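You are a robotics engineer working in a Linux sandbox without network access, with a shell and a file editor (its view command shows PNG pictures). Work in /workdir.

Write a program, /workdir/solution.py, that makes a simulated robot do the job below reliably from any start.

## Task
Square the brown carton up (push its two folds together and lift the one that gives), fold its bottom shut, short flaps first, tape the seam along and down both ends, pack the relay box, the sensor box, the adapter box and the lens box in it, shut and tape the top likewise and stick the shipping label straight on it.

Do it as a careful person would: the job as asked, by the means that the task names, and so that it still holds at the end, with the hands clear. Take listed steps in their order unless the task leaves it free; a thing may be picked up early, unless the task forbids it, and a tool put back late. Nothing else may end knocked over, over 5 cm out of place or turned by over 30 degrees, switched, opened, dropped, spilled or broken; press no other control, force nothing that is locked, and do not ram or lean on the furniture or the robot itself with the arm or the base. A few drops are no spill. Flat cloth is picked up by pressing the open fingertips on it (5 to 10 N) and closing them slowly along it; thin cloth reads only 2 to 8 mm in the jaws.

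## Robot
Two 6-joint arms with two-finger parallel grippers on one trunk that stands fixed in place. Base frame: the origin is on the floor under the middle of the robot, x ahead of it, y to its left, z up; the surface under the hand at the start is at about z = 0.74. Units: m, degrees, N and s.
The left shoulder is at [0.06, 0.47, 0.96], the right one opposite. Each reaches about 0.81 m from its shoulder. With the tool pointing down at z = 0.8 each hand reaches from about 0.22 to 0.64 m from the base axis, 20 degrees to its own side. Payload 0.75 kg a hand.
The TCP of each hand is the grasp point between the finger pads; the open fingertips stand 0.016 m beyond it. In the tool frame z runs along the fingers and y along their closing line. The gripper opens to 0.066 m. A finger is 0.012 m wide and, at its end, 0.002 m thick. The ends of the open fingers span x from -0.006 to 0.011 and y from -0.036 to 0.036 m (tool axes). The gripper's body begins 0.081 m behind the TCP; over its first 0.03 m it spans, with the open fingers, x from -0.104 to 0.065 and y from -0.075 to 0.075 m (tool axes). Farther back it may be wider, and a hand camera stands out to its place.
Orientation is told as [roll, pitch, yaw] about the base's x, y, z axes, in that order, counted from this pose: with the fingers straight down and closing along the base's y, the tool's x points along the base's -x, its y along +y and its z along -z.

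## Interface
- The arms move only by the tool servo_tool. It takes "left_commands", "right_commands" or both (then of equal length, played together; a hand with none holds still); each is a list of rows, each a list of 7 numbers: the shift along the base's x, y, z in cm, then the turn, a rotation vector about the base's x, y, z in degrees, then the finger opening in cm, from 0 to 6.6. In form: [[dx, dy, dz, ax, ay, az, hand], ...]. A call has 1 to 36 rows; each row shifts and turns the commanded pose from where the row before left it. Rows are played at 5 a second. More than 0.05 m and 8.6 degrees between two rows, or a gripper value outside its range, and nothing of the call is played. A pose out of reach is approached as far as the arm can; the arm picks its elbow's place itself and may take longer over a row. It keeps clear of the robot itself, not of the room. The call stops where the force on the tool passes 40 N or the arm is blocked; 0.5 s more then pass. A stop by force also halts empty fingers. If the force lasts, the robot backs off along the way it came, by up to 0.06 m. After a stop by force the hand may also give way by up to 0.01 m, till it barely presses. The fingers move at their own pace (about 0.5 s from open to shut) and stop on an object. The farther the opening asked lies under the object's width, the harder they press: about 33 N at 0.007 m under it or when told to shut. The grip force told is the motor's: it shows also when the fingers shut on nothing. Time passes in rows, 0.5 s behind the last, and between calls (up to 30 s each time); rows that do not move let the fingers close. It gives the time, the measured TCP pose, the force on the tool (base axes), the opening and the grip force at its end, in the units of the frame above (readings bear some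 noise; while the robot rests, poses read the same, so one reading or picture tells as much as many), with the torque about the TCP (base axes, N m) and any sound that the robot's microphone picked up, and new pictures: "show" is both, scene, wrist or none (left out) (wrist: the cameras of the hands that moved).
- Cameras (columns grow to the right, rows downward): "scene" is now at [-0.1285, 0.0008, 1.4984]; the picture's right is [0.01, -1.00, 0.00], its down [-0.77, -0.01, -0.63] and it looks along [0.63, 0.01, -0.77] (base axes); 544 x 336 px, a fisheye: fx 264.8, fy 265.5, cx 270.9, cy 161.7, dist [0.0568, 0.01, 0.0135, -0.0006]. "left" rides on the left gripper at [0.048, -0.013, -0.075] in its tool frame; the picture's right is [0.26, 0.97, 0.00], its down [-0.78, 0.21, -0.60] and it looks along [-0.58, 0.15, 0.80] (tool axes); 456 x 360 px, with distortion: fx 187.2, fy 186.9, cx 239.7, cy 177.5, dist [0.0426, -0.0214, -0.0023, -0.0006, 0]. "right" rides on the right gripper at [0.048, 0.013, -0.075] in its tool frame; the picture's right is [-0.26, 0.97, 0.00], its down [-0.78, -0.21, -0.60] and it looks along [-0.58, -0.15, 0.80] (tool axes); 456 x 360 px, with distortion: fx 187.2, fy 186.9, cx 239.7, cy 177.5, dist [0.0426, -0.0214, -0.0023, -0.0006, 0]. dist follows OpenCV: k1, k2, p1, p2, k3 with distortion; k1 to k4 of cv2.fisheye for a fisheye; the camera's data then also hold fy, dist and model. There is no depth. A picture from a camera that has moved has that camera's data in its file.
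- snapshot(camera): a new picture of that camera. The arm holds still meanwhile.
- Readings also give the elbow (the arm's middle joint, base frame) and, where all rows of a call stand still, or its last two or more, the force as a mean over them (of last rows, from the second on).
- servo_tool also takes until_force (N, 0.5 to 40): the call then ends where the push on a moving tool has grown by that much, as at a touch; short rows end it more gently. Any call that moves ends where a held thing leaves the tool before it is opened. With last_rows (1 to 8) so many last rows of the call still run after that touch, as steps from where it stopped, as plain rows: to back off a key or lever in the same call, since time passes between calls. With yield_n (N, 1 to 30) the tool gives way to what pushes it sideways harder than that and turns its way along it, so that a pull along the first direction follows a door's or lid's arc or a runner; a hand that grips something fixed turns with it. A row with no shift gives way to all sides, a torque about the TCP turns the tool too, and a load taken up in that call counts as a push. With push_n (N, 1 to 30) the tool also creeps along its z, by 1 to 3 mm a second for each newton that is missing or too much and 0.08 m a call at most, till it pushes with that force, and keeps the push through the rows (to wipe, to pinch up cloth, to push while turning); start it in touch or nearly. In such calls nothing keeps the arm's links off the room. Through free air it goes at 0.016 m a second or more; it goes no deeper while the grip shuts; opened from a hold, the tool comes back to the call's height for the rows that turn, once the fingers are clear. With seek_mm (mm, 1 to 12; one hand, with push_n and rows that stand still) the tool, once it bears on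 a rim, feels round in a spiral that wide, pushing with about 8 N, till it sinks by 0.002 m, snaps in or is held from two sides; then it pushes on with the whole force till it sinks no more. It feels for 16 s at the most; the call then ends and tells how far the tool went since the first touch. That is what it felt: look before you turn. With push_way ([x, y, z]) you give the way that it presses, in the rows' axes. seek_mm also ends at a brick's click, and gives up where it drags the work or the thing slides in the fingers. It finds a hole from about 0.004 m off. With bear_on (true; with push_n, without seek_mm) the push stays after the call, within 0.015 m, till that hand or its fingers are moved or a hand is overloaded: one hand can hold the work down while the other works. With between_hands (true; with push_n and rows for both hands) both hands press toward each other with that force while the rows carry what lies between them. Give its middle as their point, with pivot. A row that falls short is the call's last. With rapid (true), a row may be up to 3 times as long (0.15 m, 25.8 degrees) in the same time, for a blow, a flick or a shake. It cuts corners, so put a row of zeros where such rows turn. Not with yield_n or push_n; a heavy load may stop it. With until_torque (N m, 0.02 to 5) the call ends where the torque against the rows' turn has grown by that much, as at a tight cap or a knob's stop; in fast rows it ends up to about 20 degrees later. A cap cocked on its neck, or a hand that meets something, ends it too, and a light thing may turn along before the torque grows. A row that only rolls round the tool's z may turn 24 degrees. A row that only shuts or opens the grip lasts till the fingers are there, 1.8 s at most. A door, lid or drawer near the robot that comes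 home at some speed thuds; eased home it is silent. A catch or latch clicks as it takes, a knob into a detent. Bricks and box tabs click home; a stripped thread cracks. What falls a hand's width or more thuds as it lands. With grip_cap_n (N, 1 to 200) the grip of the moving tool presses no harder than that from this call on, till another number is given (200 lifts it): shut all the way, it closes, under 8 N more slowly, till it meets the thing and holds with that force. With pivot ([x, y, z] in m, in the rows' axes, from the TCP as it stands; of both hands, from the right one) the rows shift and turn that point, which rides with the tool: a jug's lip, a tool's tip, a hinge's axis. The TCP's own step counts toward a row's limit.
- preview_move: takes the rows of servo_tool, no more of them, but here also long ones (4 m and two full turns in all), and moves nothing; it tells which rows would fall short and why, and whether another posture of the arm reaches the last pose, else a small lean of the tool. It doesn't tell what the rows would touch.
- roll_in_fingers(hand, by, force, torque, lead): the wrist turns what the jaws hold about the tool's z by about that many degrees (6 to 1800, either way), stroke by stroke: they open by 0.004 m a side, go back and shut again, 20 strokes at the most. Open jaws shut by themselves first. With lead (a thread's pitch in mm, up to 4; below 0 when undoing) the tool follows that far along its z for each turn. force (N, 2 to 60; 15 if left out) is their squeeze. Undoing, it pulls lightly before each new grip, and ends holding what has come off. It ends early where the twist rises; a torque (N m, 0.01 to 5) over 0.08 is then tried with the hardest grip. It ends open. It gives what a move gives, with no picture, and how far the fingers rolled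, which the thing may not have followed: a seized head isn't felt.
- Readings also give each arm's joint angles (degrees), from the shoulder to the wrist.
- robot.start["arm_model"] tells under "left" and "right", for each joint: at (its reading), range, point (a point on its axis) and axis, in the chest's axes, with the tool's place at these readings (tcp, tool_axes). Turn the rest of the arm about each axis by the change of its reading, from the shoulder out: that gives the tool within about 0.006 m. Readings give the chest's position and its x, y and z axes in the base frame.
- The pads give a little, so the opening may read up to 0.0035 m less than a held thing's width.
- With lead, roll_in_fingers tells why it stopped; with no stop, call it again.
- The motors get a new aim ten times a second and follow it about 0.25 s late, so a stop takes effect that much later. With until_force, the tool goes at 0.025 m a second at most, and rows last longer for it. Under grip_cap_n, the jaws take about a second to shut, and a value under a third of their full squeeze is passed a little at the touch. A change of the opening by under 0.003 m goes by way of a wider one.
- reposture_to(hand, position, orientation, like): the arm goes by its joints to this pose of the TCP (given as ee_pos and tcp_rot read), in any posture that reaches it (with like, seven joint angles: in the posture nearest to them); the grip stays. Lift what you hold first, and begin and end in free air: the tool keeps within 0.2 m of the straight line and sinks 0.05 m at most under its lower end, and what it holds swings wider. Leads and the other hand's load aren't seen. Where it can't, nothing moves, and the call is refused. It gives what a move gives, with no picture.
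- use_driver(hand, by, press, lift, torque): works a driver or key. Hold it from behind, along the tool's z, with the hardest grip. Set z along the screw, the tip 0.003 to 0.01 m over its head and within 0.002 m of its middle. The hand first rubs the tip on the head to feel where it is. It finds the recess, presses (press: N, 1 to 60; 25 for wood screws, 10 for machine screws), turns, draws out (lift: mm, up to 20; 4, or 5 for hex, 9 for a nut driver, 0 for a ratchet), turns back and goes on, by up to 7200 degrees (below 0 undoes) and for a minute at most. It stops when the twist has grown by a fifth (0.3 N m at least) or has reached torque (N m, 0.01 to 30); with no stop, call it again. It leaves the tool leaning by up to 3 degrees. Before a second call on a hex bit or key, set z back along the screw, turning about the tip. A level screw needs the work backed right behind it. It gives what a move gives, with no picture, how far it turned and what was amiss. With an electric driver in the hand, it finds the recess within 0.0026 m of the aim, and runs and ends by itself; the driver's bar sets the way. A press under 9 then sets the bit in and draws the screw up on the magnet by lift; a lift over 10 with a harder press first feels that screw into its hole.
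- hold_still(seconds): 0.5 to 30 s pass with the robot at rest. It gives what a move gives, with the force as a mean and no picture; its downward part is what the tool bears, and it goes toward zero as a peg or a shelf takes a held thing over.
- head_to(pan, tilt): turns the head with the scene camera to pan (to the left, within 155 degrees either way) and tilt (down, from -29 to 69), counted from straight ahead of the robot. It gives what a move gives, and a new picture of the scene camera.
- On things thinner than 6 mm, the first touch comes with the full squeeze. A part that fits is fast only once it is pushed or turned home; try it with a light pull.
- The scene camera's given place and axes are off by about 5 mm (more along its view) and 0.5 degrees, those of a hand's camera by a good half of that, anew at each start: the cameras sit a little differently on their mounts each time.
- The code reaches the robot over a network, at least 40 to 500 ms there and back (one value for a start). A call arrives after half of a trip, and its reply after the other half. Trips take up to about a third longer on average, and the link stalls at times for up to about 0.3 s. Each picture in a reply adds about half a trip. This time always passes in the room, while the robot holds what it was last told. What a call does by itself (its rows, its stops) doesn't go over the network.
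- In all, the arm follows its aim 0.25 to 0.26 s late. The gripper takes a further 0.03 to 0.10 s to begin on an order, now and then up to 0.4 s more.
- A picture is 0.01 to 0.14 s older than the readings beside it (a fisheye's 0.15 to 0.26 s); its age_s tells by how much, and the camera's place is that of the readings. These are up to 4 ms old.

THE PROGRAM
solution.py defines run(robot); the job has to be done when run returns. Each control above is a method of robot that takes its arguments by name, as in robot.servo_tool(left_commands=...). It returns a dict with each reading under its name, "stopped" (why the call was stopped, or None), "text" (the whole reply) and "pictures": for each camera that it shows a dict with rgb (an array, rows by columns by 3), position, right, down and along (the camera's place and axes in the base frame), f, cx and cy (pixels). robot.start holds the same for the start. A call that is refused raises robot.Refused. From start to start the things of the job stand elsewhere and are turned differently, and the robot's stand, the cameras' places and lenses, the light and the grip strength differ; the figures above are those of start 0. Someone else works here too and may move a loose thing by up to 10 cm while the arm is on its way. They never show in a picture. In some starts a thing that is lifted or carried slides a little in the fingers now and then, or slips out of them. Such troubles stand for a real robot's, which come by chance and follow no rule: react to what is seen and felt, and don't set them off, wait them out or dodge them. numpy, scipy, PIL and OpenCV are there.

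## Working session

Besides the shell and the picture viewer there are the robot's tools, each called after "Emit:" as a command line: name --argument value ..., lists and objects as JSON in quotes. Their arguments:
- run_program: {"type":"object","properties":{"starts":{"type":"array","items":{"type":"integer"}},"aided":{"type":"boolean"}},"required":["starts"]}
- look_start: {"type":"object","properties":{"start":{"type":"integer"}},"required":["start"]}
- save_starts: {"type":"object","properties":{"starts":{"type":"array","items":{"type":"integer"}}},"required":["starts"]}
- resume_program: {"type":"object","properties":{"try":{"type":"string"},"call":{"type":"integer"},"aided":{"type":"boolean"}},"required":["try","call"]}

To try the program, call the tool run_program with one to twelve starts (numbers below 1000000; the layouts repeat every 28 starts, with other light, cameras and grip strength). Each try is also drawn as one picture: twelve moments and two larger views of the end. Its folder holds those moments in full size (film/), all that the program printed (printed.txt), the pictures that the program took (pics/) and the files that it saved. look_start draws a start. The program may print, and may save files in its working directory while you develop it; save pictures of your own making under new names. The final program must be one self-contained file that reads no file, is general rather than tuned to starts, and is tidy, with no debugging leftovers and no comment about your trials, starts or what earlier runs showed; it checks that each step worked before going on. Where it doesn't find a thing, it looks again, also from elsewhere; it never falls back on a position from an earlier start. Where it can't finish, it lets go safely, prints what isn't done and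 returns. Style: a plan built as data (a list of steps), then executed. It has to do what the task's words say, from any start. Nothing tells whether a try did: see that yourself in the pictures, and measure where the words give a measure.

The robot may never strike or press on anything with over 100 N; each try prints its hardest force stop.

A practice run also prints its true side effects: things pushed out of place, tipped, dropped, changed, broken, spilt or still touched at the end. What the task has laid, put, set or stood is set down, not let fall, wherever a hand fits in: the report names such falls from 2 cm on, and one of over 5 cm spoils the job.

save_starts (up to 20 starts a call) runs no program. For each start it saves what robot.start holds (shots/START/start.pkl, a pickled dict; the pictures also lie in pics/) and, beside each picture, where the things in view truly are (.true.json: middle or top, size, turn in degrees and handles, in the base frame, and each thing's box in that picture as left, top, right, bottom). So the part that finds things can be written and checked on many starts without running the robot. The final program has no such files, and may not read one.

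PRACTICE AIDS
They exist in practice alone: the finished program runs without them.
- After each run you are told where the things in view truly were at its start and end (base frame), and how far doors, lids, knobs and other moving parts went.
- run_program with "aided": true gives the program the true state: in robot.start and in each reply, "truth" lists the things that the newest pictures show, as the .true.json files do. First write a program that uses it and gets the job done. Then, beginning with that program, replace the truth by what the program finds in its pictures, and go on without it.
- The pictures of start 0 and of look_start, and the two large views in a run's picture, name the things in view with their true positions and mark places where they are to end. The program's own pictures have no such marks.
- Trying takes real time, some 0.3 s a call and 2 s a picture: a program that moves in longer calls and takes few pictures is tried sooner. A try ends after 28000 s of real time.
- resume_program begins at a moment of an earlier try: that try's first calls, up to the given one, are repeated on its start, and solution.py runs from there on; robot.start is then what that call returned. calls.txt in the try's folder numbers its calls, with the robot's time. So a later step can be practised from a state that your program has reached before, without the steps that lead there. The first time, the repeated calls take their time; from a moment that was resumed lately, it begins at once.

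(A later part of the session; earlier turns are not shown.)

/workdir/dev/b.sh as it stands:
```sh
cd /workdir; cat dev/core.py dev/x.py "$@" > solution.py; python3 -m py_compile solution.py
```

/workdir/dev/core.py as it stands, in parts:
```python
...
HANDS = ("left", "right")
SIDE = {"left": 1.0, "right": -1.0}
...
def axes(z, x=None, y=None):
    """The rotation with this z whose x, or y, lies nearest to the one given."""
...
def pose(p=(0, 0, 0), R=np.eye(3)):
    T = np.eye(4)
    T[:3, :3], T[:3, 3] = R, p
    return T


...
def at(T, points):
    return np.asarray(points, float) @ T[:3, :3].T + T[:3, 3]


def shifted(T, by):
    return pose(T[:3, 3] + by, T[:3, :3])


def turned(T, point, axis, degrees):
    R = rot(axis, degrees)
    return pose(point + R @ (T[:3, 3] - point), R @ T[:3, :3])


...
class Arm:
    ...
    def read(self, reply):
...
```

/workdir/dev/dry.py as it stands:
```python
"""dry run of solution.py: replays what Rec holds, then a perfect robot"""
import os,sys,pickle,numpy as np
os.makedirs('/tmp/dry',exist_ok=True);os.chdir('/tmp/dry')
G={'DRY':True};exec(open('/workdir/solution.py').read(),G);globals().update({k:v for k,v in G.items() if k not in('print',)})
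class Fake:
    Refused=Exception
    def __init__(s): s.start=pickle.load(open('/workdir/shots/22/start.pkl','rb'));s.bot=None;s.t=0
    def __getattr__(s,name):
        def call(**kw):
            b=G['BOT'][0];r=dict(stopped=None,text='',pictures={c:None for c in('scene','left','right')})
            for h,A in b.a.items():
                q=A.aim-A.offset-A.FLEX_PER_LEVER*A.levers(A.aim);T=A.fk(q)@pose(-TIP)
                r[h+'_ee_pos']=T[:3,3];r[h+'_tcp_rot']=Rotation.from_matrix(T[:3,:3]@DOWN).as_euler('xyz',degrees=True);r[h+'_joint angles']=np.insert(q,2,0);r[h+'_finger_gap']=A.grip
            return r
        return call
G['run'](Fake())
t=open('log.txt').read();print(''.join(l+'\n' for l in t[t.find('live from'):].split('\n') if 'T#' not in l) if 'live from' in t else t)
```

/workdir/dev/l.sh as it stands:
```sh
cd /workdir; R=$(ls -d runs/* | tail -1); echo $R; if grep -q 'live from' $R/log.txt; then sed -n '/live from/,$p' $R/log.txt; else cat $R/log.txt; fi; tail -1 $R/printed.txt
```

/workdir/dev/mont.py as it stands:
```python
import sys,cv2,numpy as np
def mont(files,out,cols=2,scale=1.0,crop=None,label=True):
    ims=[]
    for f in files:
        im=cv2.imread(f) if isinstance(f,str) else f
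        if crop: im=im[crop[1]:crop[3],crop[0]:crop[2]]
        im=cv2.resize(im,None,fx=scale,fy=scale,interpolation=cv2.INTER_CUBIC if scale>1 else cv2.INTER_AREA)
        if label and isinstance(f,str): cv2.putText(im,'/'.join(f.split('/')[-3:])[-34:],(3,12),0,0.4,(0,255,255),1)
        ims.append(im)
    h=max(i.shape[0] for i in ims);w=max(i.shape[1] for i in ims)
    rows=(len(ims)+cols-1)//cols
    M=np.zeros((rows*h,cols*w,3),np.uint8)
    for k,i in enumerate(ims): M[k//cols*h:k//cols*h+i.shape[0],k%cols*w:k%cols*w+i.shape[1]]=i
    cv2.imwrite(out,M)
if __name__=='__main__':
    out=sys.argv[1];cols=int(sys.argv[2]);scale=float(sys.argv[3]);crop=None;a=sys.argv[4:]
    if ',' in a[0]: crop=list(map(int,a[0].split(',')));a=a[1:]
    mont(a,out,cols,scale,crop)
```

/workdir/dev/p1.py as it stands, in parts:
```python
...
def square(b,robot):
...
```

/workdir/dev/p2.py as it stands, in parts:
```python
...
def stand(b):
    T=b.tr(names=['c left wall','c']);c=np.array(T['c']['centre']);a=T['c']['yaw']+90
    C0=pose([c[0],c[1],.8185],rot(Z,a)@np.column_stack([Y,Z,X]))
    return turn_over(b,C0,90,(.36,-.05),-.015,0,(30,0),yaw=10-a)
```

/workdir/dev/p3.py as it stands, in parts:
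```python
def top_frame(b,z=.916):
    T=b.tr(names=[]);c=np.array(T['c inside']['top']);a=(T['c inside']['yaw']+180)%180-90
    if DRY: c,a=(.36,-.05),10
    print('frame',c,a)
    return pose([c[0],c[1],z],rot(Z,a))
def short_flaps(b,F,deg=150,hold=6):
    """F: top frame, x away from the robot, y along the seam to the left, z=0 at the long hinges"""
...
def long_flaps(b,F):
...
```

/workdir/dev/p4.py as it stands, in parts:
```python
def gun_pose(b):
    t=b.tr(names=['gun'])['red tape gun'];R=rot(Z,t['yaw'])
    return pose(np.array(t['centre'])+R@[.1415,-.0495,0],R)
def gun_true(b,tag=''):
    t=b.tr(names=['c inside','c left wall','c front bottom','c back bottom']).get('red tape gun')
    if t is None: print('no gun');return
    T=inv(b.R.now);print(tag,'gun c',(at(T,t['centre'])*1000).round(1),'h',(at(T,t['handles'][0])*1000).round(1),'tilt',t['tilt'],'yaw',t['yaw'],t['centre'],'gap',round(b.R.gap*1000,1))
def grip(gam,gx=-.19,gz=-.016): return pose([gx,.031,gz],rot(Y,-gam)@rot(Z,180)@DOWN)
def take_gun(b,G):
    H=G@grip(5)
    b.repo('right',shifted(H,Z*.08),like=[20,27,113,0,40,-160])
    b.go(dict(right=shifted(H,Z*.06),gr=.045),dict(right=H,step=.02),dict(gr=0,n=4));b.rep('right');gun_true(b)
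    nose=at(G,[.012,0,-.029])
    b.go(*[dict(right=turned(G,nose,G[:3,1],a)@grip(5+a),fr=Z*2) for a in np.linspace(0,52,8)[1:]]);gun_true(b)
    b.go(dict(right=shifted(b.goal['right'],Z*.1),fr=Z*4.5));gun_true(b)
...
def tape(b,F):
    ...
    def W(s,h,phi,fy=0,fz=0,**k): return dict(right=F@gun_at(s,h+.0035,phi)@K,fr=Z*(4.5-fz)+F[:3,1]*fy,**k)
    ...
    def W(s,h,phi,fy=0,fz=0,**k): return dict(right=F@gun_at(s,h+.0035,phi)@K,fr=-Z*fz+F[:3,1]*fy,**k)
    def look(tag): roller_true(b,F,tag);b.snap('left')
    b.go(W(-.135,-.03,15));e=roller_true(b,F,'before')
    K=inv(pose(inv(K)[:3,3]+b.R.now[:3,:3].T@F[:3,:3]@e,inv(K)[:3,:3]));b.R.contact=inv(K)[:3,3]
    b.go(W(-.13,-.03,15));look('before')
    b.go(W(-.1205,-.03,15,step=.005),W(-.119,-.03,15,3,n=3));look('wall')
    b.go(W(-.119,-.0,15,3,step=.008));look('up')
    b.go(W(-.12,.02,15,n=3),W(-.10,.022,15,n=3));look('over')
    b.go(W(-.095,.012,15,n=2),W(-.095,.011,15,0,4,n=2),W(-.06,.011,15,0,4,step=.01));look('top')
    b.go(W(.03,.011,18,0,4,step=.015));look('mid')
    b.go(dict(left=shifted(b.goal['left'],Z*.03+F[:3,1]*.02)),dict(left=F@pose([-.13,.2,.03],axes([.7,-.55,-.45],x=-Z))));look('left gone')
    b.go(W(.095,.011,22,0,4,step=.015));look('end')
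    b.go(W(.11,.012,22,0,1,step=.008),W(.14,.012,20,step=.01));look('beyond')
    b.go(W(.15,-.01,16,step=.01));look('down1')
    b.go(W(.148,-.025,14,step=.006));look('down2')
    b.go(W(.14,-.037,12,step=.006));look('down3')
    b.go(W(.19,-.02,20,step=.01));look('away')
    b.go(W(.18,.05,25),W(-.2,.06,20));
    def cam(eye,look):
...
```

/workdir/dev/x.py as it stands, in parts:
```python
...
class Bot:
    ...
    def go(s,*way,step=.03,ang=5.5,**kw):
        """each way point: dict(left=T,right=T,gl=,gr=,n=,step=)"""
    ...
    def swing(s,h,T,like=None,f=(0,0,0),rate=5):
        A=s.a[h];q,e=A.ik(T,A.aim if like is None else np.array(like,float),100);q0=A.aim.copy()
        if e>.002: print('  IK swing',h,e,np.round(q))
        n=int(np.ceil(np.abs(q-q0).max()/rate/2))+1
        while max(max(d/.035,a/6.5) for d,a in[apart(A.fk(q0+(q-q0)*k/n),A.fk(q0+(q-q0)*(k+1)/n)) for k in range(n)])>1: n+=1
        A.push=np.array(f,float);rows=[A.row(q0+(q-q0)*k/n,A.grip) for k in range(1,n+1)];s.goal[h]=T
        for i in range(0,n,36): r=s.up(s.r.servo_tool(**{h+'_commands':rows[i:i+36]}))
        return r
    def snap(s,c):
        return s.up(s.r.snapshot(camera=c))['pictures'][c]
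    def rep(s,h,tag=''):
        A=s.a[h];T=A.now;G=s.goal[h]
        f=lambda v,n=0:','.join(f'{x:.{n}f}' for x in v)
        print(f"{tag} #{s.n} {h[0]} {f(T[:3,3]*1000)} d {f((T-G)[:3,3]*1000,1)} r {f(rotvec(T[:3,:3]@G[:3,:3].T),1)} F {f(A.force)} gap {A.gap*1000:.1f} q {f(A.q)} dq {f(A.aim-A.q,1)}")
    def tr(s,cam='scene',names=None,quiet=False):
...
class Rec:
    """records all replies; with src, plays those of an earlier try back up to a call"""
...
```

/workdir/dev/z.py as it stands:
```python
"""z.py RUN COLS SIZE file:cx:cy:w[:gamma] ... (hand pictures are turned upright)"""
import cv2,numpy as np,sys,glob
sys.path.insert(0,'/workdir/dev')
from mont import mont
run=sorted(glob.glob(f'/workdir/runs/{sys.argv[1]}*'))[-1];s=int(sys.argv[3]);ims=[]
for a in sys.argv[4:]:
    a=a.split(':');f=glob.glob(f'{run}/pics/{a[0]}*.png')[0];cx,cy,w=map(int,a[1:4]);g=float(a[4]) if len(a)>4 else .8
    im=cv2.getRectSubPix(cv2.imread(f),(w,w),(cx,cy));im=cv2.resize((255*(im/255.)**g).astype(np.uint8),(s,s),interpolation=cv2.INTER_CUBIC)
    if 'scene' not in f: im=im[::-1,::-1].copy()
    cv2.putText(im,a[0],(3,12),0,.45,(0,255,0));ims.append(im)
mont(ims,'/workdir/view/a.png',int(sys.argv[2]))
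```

Emit:
resume_program --try "029_start22" --call 108 --aided true

```text
start 22: the program ran to its end; ended at 159 s after 10 calls; force stops 0; side effects: ship gun is still touched; picture: runs/030_start22/film.png
truly, at the start (base frame, m): brown carton middle [0.41, 0.03, 0.742], turned -90.0 degrees; relay box middle [0.47, 0.22, 0.755], turned 3.0 degrees; brown carton inside top [0.365, 0.03, 0.818], turned -90.0 degrees; sensor box middle [0.335, 0.22, 0.756], turned -2.0 degrees; adapter box middle [0.605, 0.08, 0.757], turned -86.0 degrees; lens box middle [0.595, 0.21, 0.762], turned -5.0 degrees; shipping label middle [0.635, -0.115, 0.815], turned -90.0 degrees; brown carton back bottom flap middle [0.321, -0.12, 0.751], turned to 0.0 degrees (shut 90.0, open 0.0); brown carton back wall middle [0.41, -0.12, 0.751], turned to 178.0 degrees (shut 90.0, open 0.0); brown carton front bottom flap middle [0.321, 0.03, 0.742], turned to 0.0 degrees (shut 90.0, open 0.0); brown carton left bottom flap middle [0.325, 0.06, 0.748], turned to 0.0 degrees (shut 90.0, open 0.0); brown carton back top flap middle [0.499, -0.12, 0.751], turned to 0.0 degrees (shut 90.0, open 0.0); brown carton left wall middle [0.41, 0.06, 0.748], turned to 2.0 degrees (shut 90.0, open 0.0); brown carton front top flap middle [0.499, 0.03, 0.742], turned to 0.0 degrees (shut 90.0, open 0.0); brown carton left top flap middle [0.495, 0.06, 0.748], turned to 0.0 degrees (shut 90.0, open 0.0); red tape gun middle [0.459, -0.313, 0.769], turned 5.0 degrees
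truly, at the end (base frame, m): brown carton middle [0.297, -0.053, 0.866], turned -76.0 degrees; relay box middle [0.47, 0.22, 0.755], turned 3.0 degrees; brown carton inside top [0.372, -0.034, 0.911], turned -76.0 degrees; sensor box middle [0.335, 0.22, 0.756], turned -2.0 degrees; adapter box middle [0.605, 0.08, 0.757], turned -86.0 degrees; lens box middle [0.595, 0.21, 0.762], turned -5.0 degrees; shipping label middle [0.635, -0.115, 0.815], turned -90.0 degrees; red tape gun middle [0.445, -0.326, 1.094], turned 104.0 degrees; brown carton left wall middle [0.344, 0.072, 0.866], turned to 92.4 degrees (shut 90.0, open 0.0); brown carton left bottom flap middle [0.355, 0.036, 0.913], turned to 90.0 degrees (shut 90.0, open 0.0); brown carton front bottom flap middle [0.334, -0.044, 0.917], turned to 90.3 degrees (shut 90.0, open 0.0); brown carton left top flap middle [0.344, 0.072, 0.782], turned to -0.0 degrees (shut 90.0, open 0.0); brown carton back bottom flap middle [0.407, -0.019, 0.917], turned to 90.3 degrees (shut 90.0, open 0.0); brown carton front top flap middle [0.298, -0.053, 0.778], turned to 1.9 degrees (shut 90.0, open 0.0); power adapter middle [0.59, -0.428, 0.756], turned -93.0 degrees
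truly, parts that move: brown carton back bottom flap turns from 90 (shut) to 0 (open) degrees: 0 at the start, 0 to 90.3 on the way, 90.3 at the end; brown carton back wall turns from 90 (shut) to 0 (open) degrees: 178 at the start, 87.6 to 178 on the way, 87.6 at the end; brown carton front bottom flap turns from 90 (shut) to 0 (open) degrees: 0 at the start, 0 to 90.3 on the way, 90.3 at the end; brown carton left bottom flap turns from 90 (shut) to 0 (open) degrees: 0 at the start, 0 to 90 on the way, 90 at the end; brown carton back top flap turns from 90 (shut) to 0 (open) degrees: 0 at the start, 0 to 0 on the way, 0 at the end; brown carton left wall turns from 90 (shut) to 0 (open) degrees: 2 at the start, 2 to 92.4 on the way, 92.4 at the end; brown carton front top flap turns from 90 (shut) to 0 (open) degrees: 0 at the start, 0 to 2.5 on the way, 1.9 at the end; brown carton left top flap turns from 90 (shut) to 0 (open) degrees: 0 at the start, 0 to 0 on the way, -0 at the end
```

```bash
cd /workdir && sh dev/l.sh | cut -c1-150; R=$(ls -d runs/* | tail -1); python3 dev/z.py 030 4 480 $(for f in $(ls $R/pics/*scene.png | tail -2); do echo $(basename $f .png):275:165:130; done) $(for f in $(ls $R/pics/*left.png | tail -2); do echo $(basename $f .png):228:170:300; done)
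```

```text
runs/030_start22
------- live from here
  ! 110 ["left hand out of reach, approached as far as the arm can: row 1 (row 1: the arm can't take that pose from this posture; short by 0.015 m and
  ! 112 ["left hand out of reach, approached as far as the arm can: row 1 (row 1: the arm can't take that pose from this posture; short by 0.009 m and
 #112 l 289,84,954 d -56.1,12.1,47.6 r -14.3,-7.2,14.7 F -0,-3,-4 gap 0.0 q 59,-4,128,4,7,-6 dq -11.2,17.0,-20.5,25.1,26.0,-42.8
   T#113 c inside:[0.372, -0.034, 0.911] y-76 tNone
 #114 l 292,83,920 d -52.6,11.0,64.5 r -16.0,-8.4,15.1 F -0,-2,7 gap 0.0 q 59,1,132,1,-4,-4 dq -11.1,17.6,-21.0,36.0,29.2,-54.9
   T#115 c inside:[0.372, -0.034, 0.911] y-76 tNone
  ! 117 ["left hand out of reach, approached as far as the arm can: row 1 (row 1: the arm can't take that pose from this posture; short by 0.008 m and
```

View /workdir/view/a.png

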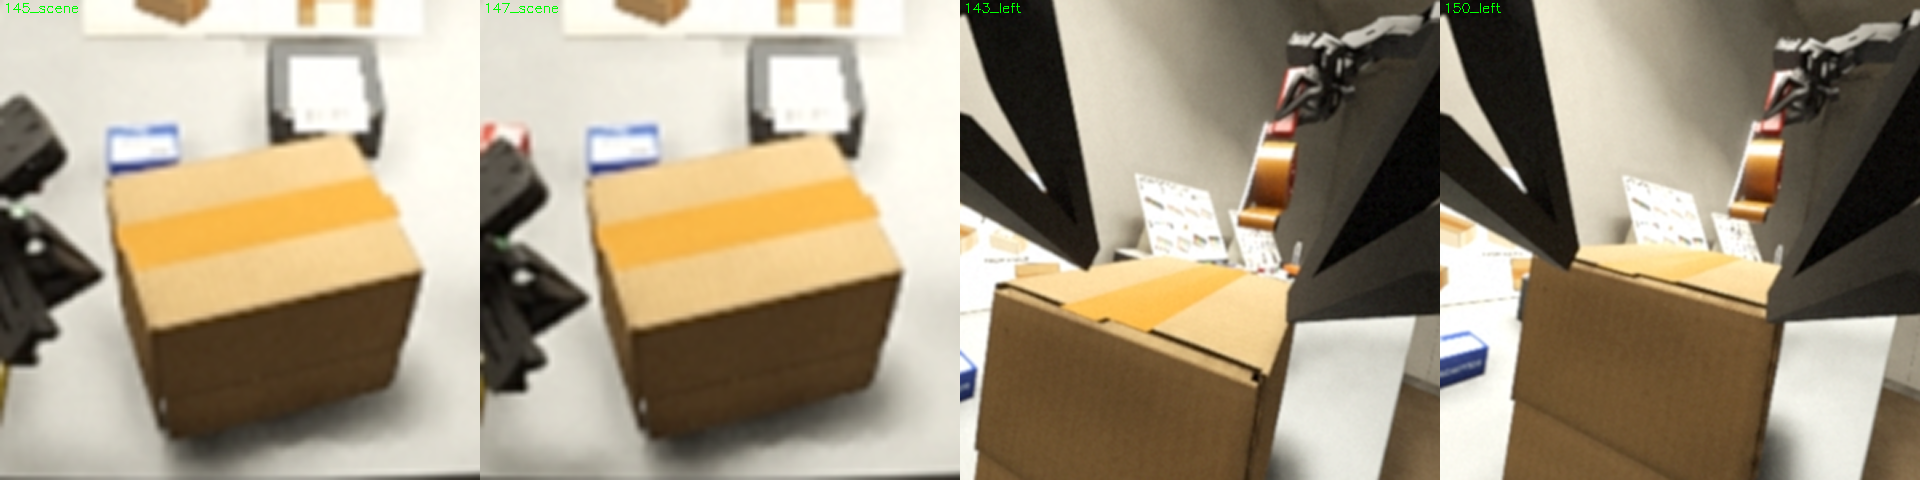

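```bash
cd /workdir && python3 dev/z.py 029 4 480 123:260:130:130:.6 126:260:120:130:.6 129:260:120:130:.6 132:260:120:130:.6 135:240:130:150:.6 134:318:150:36:1 134:285:85:60:1 134:262:75:90:1
```

```text
(no output)
```

View /workdir/view/a.png

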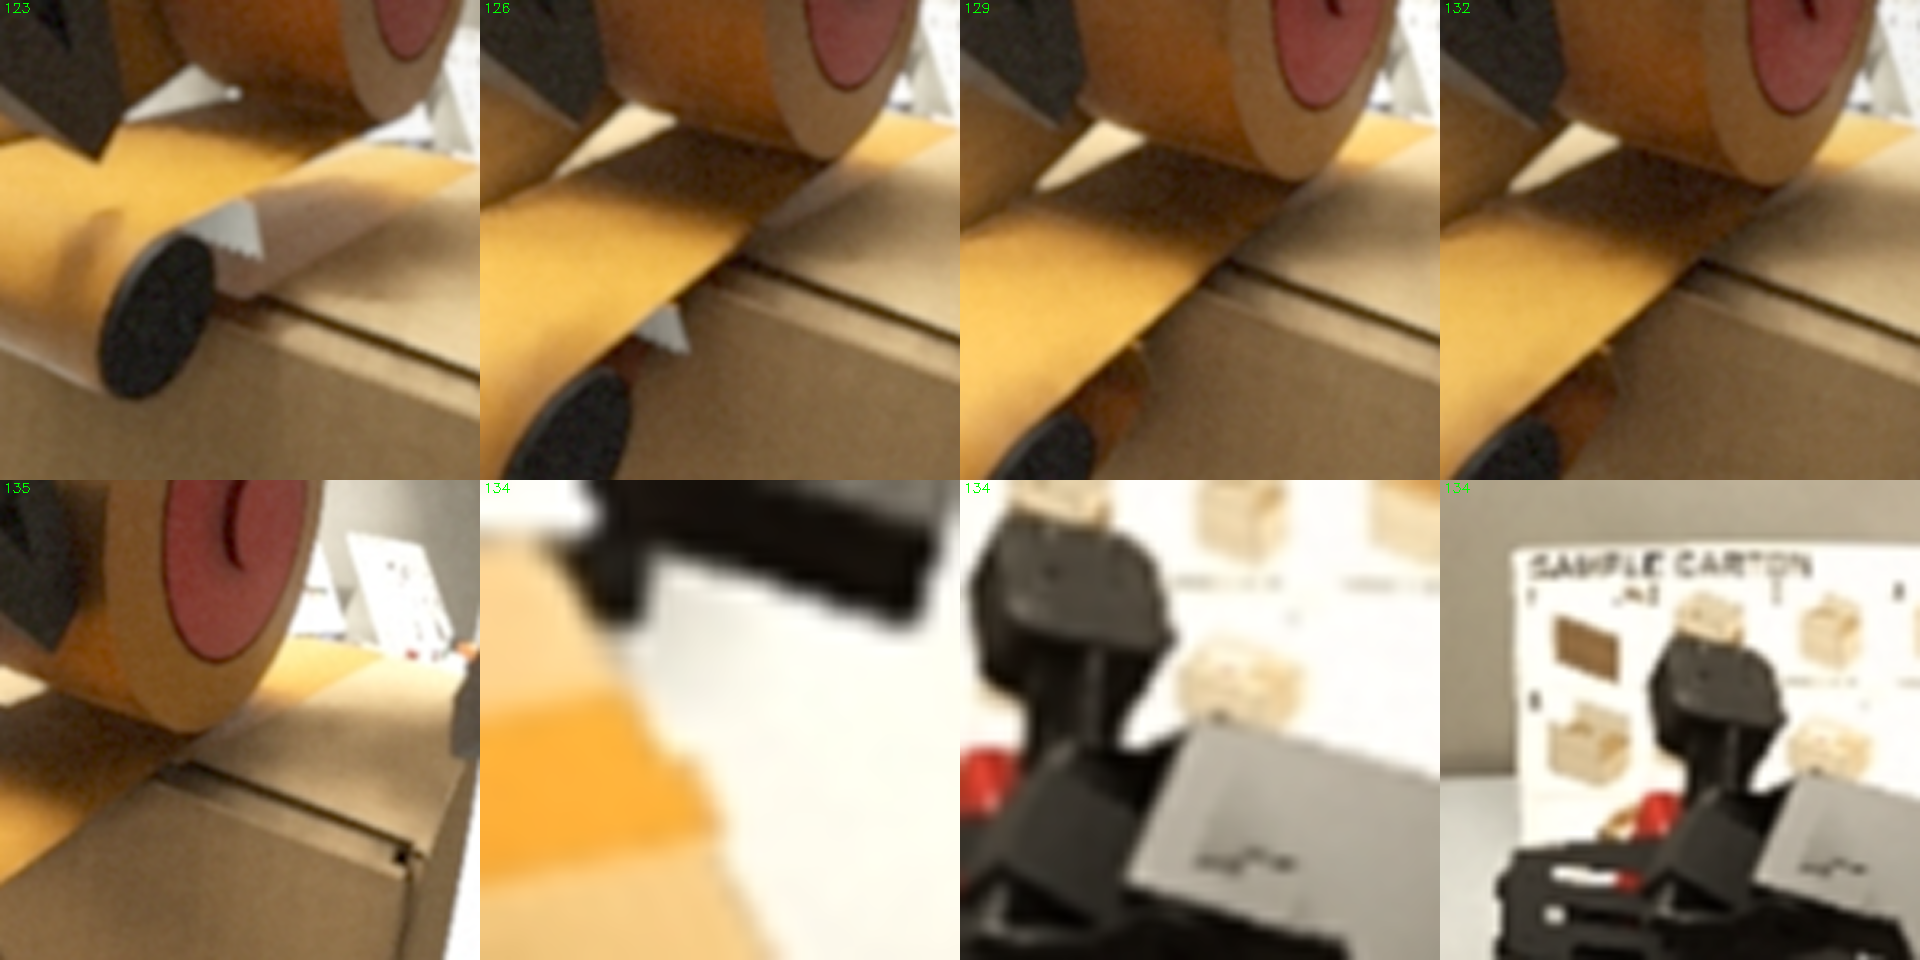

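```bash
cd /workdir && python3 - <<'E'
s=open('dev/p4.py').read()
i=s.index("    b.go(dict(left=shifted(b.goal['left'],Z*.03+F[:3,1]*.02))")
s=s[:i]+'''    b.go(dict(left=shifted(b.goal['left'],Z*.03+F[:3,1]*.02)),dict(left=F@pose([-.03,.27,.02],axes([.1,-.6,-.8],y=X))))
    b.go(W(.095,.011,22,0,4,step=.015),W(.11,.012,22,0,1,step=.008),W(.14,.012,14,step=.01),W(.165,0,8,step=.01));look('beyond')
    for k in((.163,-.02,6),(.16,-.03,5),(.157,-.038,5),(.153,-.045,5)):
        r=b.go(W(*k,step=.006));look('down')
        if 'snap' in r['text']: break
    b.go(W(.19,.0,15),W(.18,.05,25),W(-.2,.06,20));b.tr()
    return K
def put_gun(b,G):
    nose=at(G,[.012,0,-.029]);P=lambda a,z=0:shifted(turned(G,nose,G[:3,1],a)@grip(5+a),Z*z)
    b.swing('right',P(47,.1),like=[22,10,110,0,60,-160])
    b.go(dict(right=P(47,.02)),dict(right=P(47,0),step=.006));gun_true(b);b.R.weight=1.5
    b.go(*[dict(right=P(a)) for a in np.linspace(47,0,8)[1:]]);gun_true(b);b.R.weight=0;b.R.contact=np.zeros(3)
    b.go(dict(gr=.045,n=3),dict(right=P(0,.08)));gun_true(b)
def wipe(b,F):
    R={h:axes([0,-.55*SIDE[h],-.83],y=X*SIDE[h]) for h in HANDS}
    def P(s,z,f=0,**k): return dict(**{h:F@pose([0,s*SIDE[h],z],R[h]) for h in HANDS},fl=-F[:3,1]*f,fr=F[:3,1]*f,**k)
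    b.go(dict(right=shifted(b.goal['right'],Z*.12)))
    b.swing('right',P(.17,.03)['right'],like=[40,10,110,0,30,-50])
    b.go(P(.17,.0,gl=.066,gr=.066));b.snap('left');b.snap('right')
    b.go(P(.15,.04,gl=0,gr=0),P(.112,.02),P(.112,.0,step=.005),P(.111,-.01,3,step=.005));b.rep('left');b.rep('right');b.tr(names=['c inside'])
    b.go(P(.111,-.06,4,step=.008));b.rep('left');b.rep('right');b.tr(names=['c inside'])
    b.go(P(.14,-.05),P(.17,.0,gl=.066,gr=.066));b.snap('left');b.snap('right')
'''
open('dev/p4.py','w').write(s)
E
cat > dev/m.py <<'E'
def run(robot):
    robot=Rec(robot,'029_start22',87)
    b=Bot(robot)
    square(b,robot)
    C=stand(b)
    F=top_frame(b)
    short_flaps(b,F)
    long_flaps(b,F)
    G=gun_pose(b)
    take_gun(b,G)
    F=top_frame(b)
    tape(b,F)
    put_gun(b,G)
    wipe(b,top_frame(b))
E
sh dev/b.sh dev/p[1234].py dev/m.py; python3 dev/dry.py
```

```text
live from here
 gun c [ -77.2 -240.2 -157.7] h [ -65.9 -225.  -251.1] tilt 90 yaw 104.0 [0.385, -0.096, 1.047] gap 0
 gun c [   8.7 -240.2 -294.4] h [  20.1 -225.  -387.7] tilt 90 yaw 104.0 [0.385, -0.096, 1.047] gap 0
 gun c [   1.7 -240.2 -214.7] h [  13.1 -225.  -308. ] tilt 90 yaw 104.0 [0.385, -0.096, 1.047] gap 45.0
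frame (0.36, -0.05) 10
 #119 l 341,59,906 d -0.0,0.0,-0.0 r 0.0,-0.0,0.0 F -1,5,16 gap 0.0 q 49,15,105,30,35,-53 dq 0.0,0.0,-0.0,-0.0,0.0,0.0
 #119 r 379,-159,906 d -0.0,-0.0,-0.0 r -0.0,0.0,0.0 F -7,-11,-6 gap 0.0 q 30,14,106,39,55,-92 dq 0.0,0.0,-0.0,0.0,-0.0,0.0
 #121 l 341,59,856 d -0.0,0.0,-0.0 r 0.0,0.0,0.0 F -1,5,16 gap 0.0 q 49,20,108,38,28,-62 dq 0.0,0.0,-0.0,-0.0,0.0,0.0
 #121 r 379,-159,856 d -0.0,-0.0,-0.0 r -0.0,0.0,0.0 F -7,-11,-6 gap 0.0 q 30,19,109,44,48,-99 dq 0.0,0.0,-0.0,0.0,-0.0,0.0
```

```bash
cd /workdir; ls; cat dev/m.py; cat dev/p4.py
```

```text
__pycache__
dev
pics
runs
shots
solution.py
start0
view
def run(robot):
    robot=Rec(robot,'029_start22',87)
    b=Bot(robot)
    square(b,robot)
    C=stand(b)
    F=top_frame(b)
    short_flaps(b,F)
    long_flaps(b,F)
    G=gun_pose(b)
    take_gun(b,G)
    F=top_frame(b)
    tape(b,F)
    put_gun(b,G)
    wipe(b,top_frame(b))
def gun_pose(b):
    t=b.tr(names=['gun'])['red tape gun'];R=rot(Z,t['yaw'])
    return pose(np.array(t['centre'])+R@[.1415,-.0495,0],R)
def gun_true(b,tag=''):
    t=b.tr(names=['c inside','c left wall','c front bottom','c back bottom']).get('red tape gun')
    if t is None: print('no gun');return
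    T=inv(b.R.now);print(tag,'gun c',(at(T,t['centre'])*1000).round(1),'h',(at(T,t['handles'][0])*1000).round(1),'tilt',t['tilt'],'yaw',t['yaw'],t['centre'],'gap',round(b.R.gap*1000,1))
def grip(gam,gx=-.19,gz=-.016): return pose([gx,.031,gz],rot(Y,-gam)@rot(Z,180)@DOWN)
def take_gun(b,G):
    H=G@grip(5)
    b.repo('right',shifted(H,Z*.08),like=[20,27,113,0,40,-160])
    b.go(dict(right=shifted(H,Z*.06),gr=.045),dict(right=H,step=.02),dict(gr=0,n=4));b.rep('right');gun_true(b)
    nose=at(G,[.012,0,-.029])
    b.go(*[dict(right=turned(G,nose,G[:3,1],a)@grip(5+a),fr=Z*2) for a in np.linspace(0,52,8)[1:]]);gun_true(b)
    b.go(dict(right=shifted(b.goal['right'],Z*.1),fr=Z*4.5));gun_true(b)
def held(b):
    """gun frame in the tool frame, from truth (roll about its x taken from the tool)"""
    t=b.tr(names=[],quiet=True)['red tape gun'];T=inv(b.R.now)
    if DRY: return inv(grip(52))
    c,h=at(T,t['centre']),at(T,t['handles'][0]);d=c-h;d[1]=0;x=unit(d)
    R=np.column_stack([x,-Y,np.cross(x,-Y)]);p=c+R@[.1415,-.0495,0]
    print('held gamma',np.degrees(np.arctan2(x[2],x[0])).round(1),p,inv(pose(p,R))[:3,3])
    return pose(p,R)
def gun_at(s,h,phi):
    f=np.radians(phi);x=-(Z*np.cos(f)-Y*np.sin(f));y=-Y*np.cos(f)-Z*np.sin(f)
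    return pose([0,s,h],np.column_stack([x,y,np.cross(x,y)]))
def roller_true(b,F,tag=''):
    T=b.tr(names=['c inside','c front bottom','c back bottom','c front top','c back top']);t=T.get('red tape gun')
    if t is None or DRY: return np.zeros(3)
    c,h=at(inv(F),t['centre']),at(inv(F),t['handles'][0]);d=unit(c-h);z=unit(-X+d*d[0]);x=rot(z,-11.06)@d;y=np.cross(z,x)
    p=c+x*.1415-y*.0495-Z*.0035;e=at(inv(F)@b.R.now,b.R.contact)-Z*.0035
    print(tag,'roller true',(p*1000).round(1),'phi',np.degrees(np.arctan2(x[1],-x[2])).round(1),'model',(e*1000).round(1),'gap',round(b.R.gap*1000,1));return p-e
def tape(b,F):
    K=grip(52)
    def W(s,h,phi,fy=0,fz=0,**k): return dict(right=F@gun_at(s,h+.0035,phi)@K,fr=Z*(4.5-fz)+F[:3,1]*fy,**k)
    b.swing('right',W(-.19,.0,20)['right'],like=[20,-10,110,20,50,10],f=Z*4.5);b.rep('right')
    b.go(W(-.15,-.04,20));K=inv(held(b))
    b.R.contact=inv(K)[:3,3];b.R.middle=at(inv(K),[-.11,.04,0]);b.R.weight=2.8
    def W(s,h,phi,fy=0,fz=0,**k): return dict(right=F@gun_at(s,h+.0035,phi)@K,fr=-Z*fz+F[:3,1]*fy,**k)
    def look(tag): roller_true(b,F,tag);b.snap('left')
    b.go(W(-.135,-.03,15));e=roller_true(b,F,'before')
    K=inv(pose(inv(K)[:3,3]+b.R.now[:3,:3].T@F[:3,:3]@e,inv(K)[:3,:3]));b.R.contact=inv(K)[:3,3]
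    b.go(W(-.13,-.03,15));look('before')
    b.go(W(-.1205,-.03,15,step=.005),W(-.119,-.03,15,3,n=3));look('wall')
    b.go(W(-.119,-.0,15,3,step=.008));look('up')
    b.go(W(-.12,.02,15,n=3),W(-.10,.022,15,n=3));look('over')
    b.go(W(-.095,.012,15,n=2),W(-.095,.011,15,0,4,n=2),W(-.06,.011,15,0,4,step=.01));look('top')
    b.go(W(.03,.011,18,0,4,step=.015));look('mid')
    b.go(dict(left=shifted(b.goal['left'],Z*.03+F[:3,1]*.02)),dict(left=F@pose([-.03,.27,.02],axes([.1,-.6,-.8],y=X))))
    b.go(W(.095,.011,22,0,4,step=.015),W(.11,.012,22,0,1,step=.008),W(.14,.012,14,step=.01),W(.165,0,8,step=.01));look('beyond')
    for k in((.163,-.02,6),(.16,-.03,5),(.157,-.038,5),(.153,-.045,5)):
        r=b.go(W(*k,step=.006));look('down')
        if 'snap' in r['text']: break
    b.go(W(.19,.0,15),W(.18,.05,25),W(-.2,.06,20));b.tr()
    return K
def put_gun(b,G):
    nose=at(G,[.012,0,-.029]);P=lambda a,z=0:shifted(turned(G,nose,G[:3,1],a)@grip(5+a),Z*z)
    b.swing('right',P(47,.1),like=[22,10,110,0,60,-160])
    b.go(dict(right=P(47,.02)),dict(right=P(47,0),step=.006));gun_true(b);b.R.weight=1.5
    b.go(*[dict(right=P(a)) for a in np.linspace(47,0,8)[1:]]);gun_true(b);b.R.weight=0;b.R.contact=np.zeros(3)
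    b.go(dict(gr=.045,n=3),dict(right=P(0,.08)));gun_true(b)
def wipe(b,F):
    R={h:axes([0,-.55*SIDE[h],-.83],y=X*SIDE[h]) for h in HANDS}
    def P(s,z,f=0,**k): return dict(**{h:F@pose([0,s*SIDE[h],z],R[h]) for h in HANDS},fl=-F[:3,1]*f,fr=F[:3,1]*f,**k)
    b.go(dict(right=shifted(b.goal['right'],Z*.12)))
    b.swing('right',P(.17,.03)['right'],like=[40,10,110,0,30,-50])
    b.go(P(.17,.0,gl=.066,gr=.066));b.snap('left');b.snap('right')
    b.go(P(.15,.04,gl=0,gr=0),P(.112,.02),P(.112,.0,step=.005),P(.111,-.01,3,step=.005));b.rep('left');b.rep('right');b.tr(names=['c inside'])
    b.go(P(.111,-.06,4,step=.008));b.rep('left');b.rep('right');b.tr(names=['c inside'])
    b.go(P(.14,-.05),P(.17,.0,gl=.066,gr=.066));b.snap('left');b.snap('right')
```

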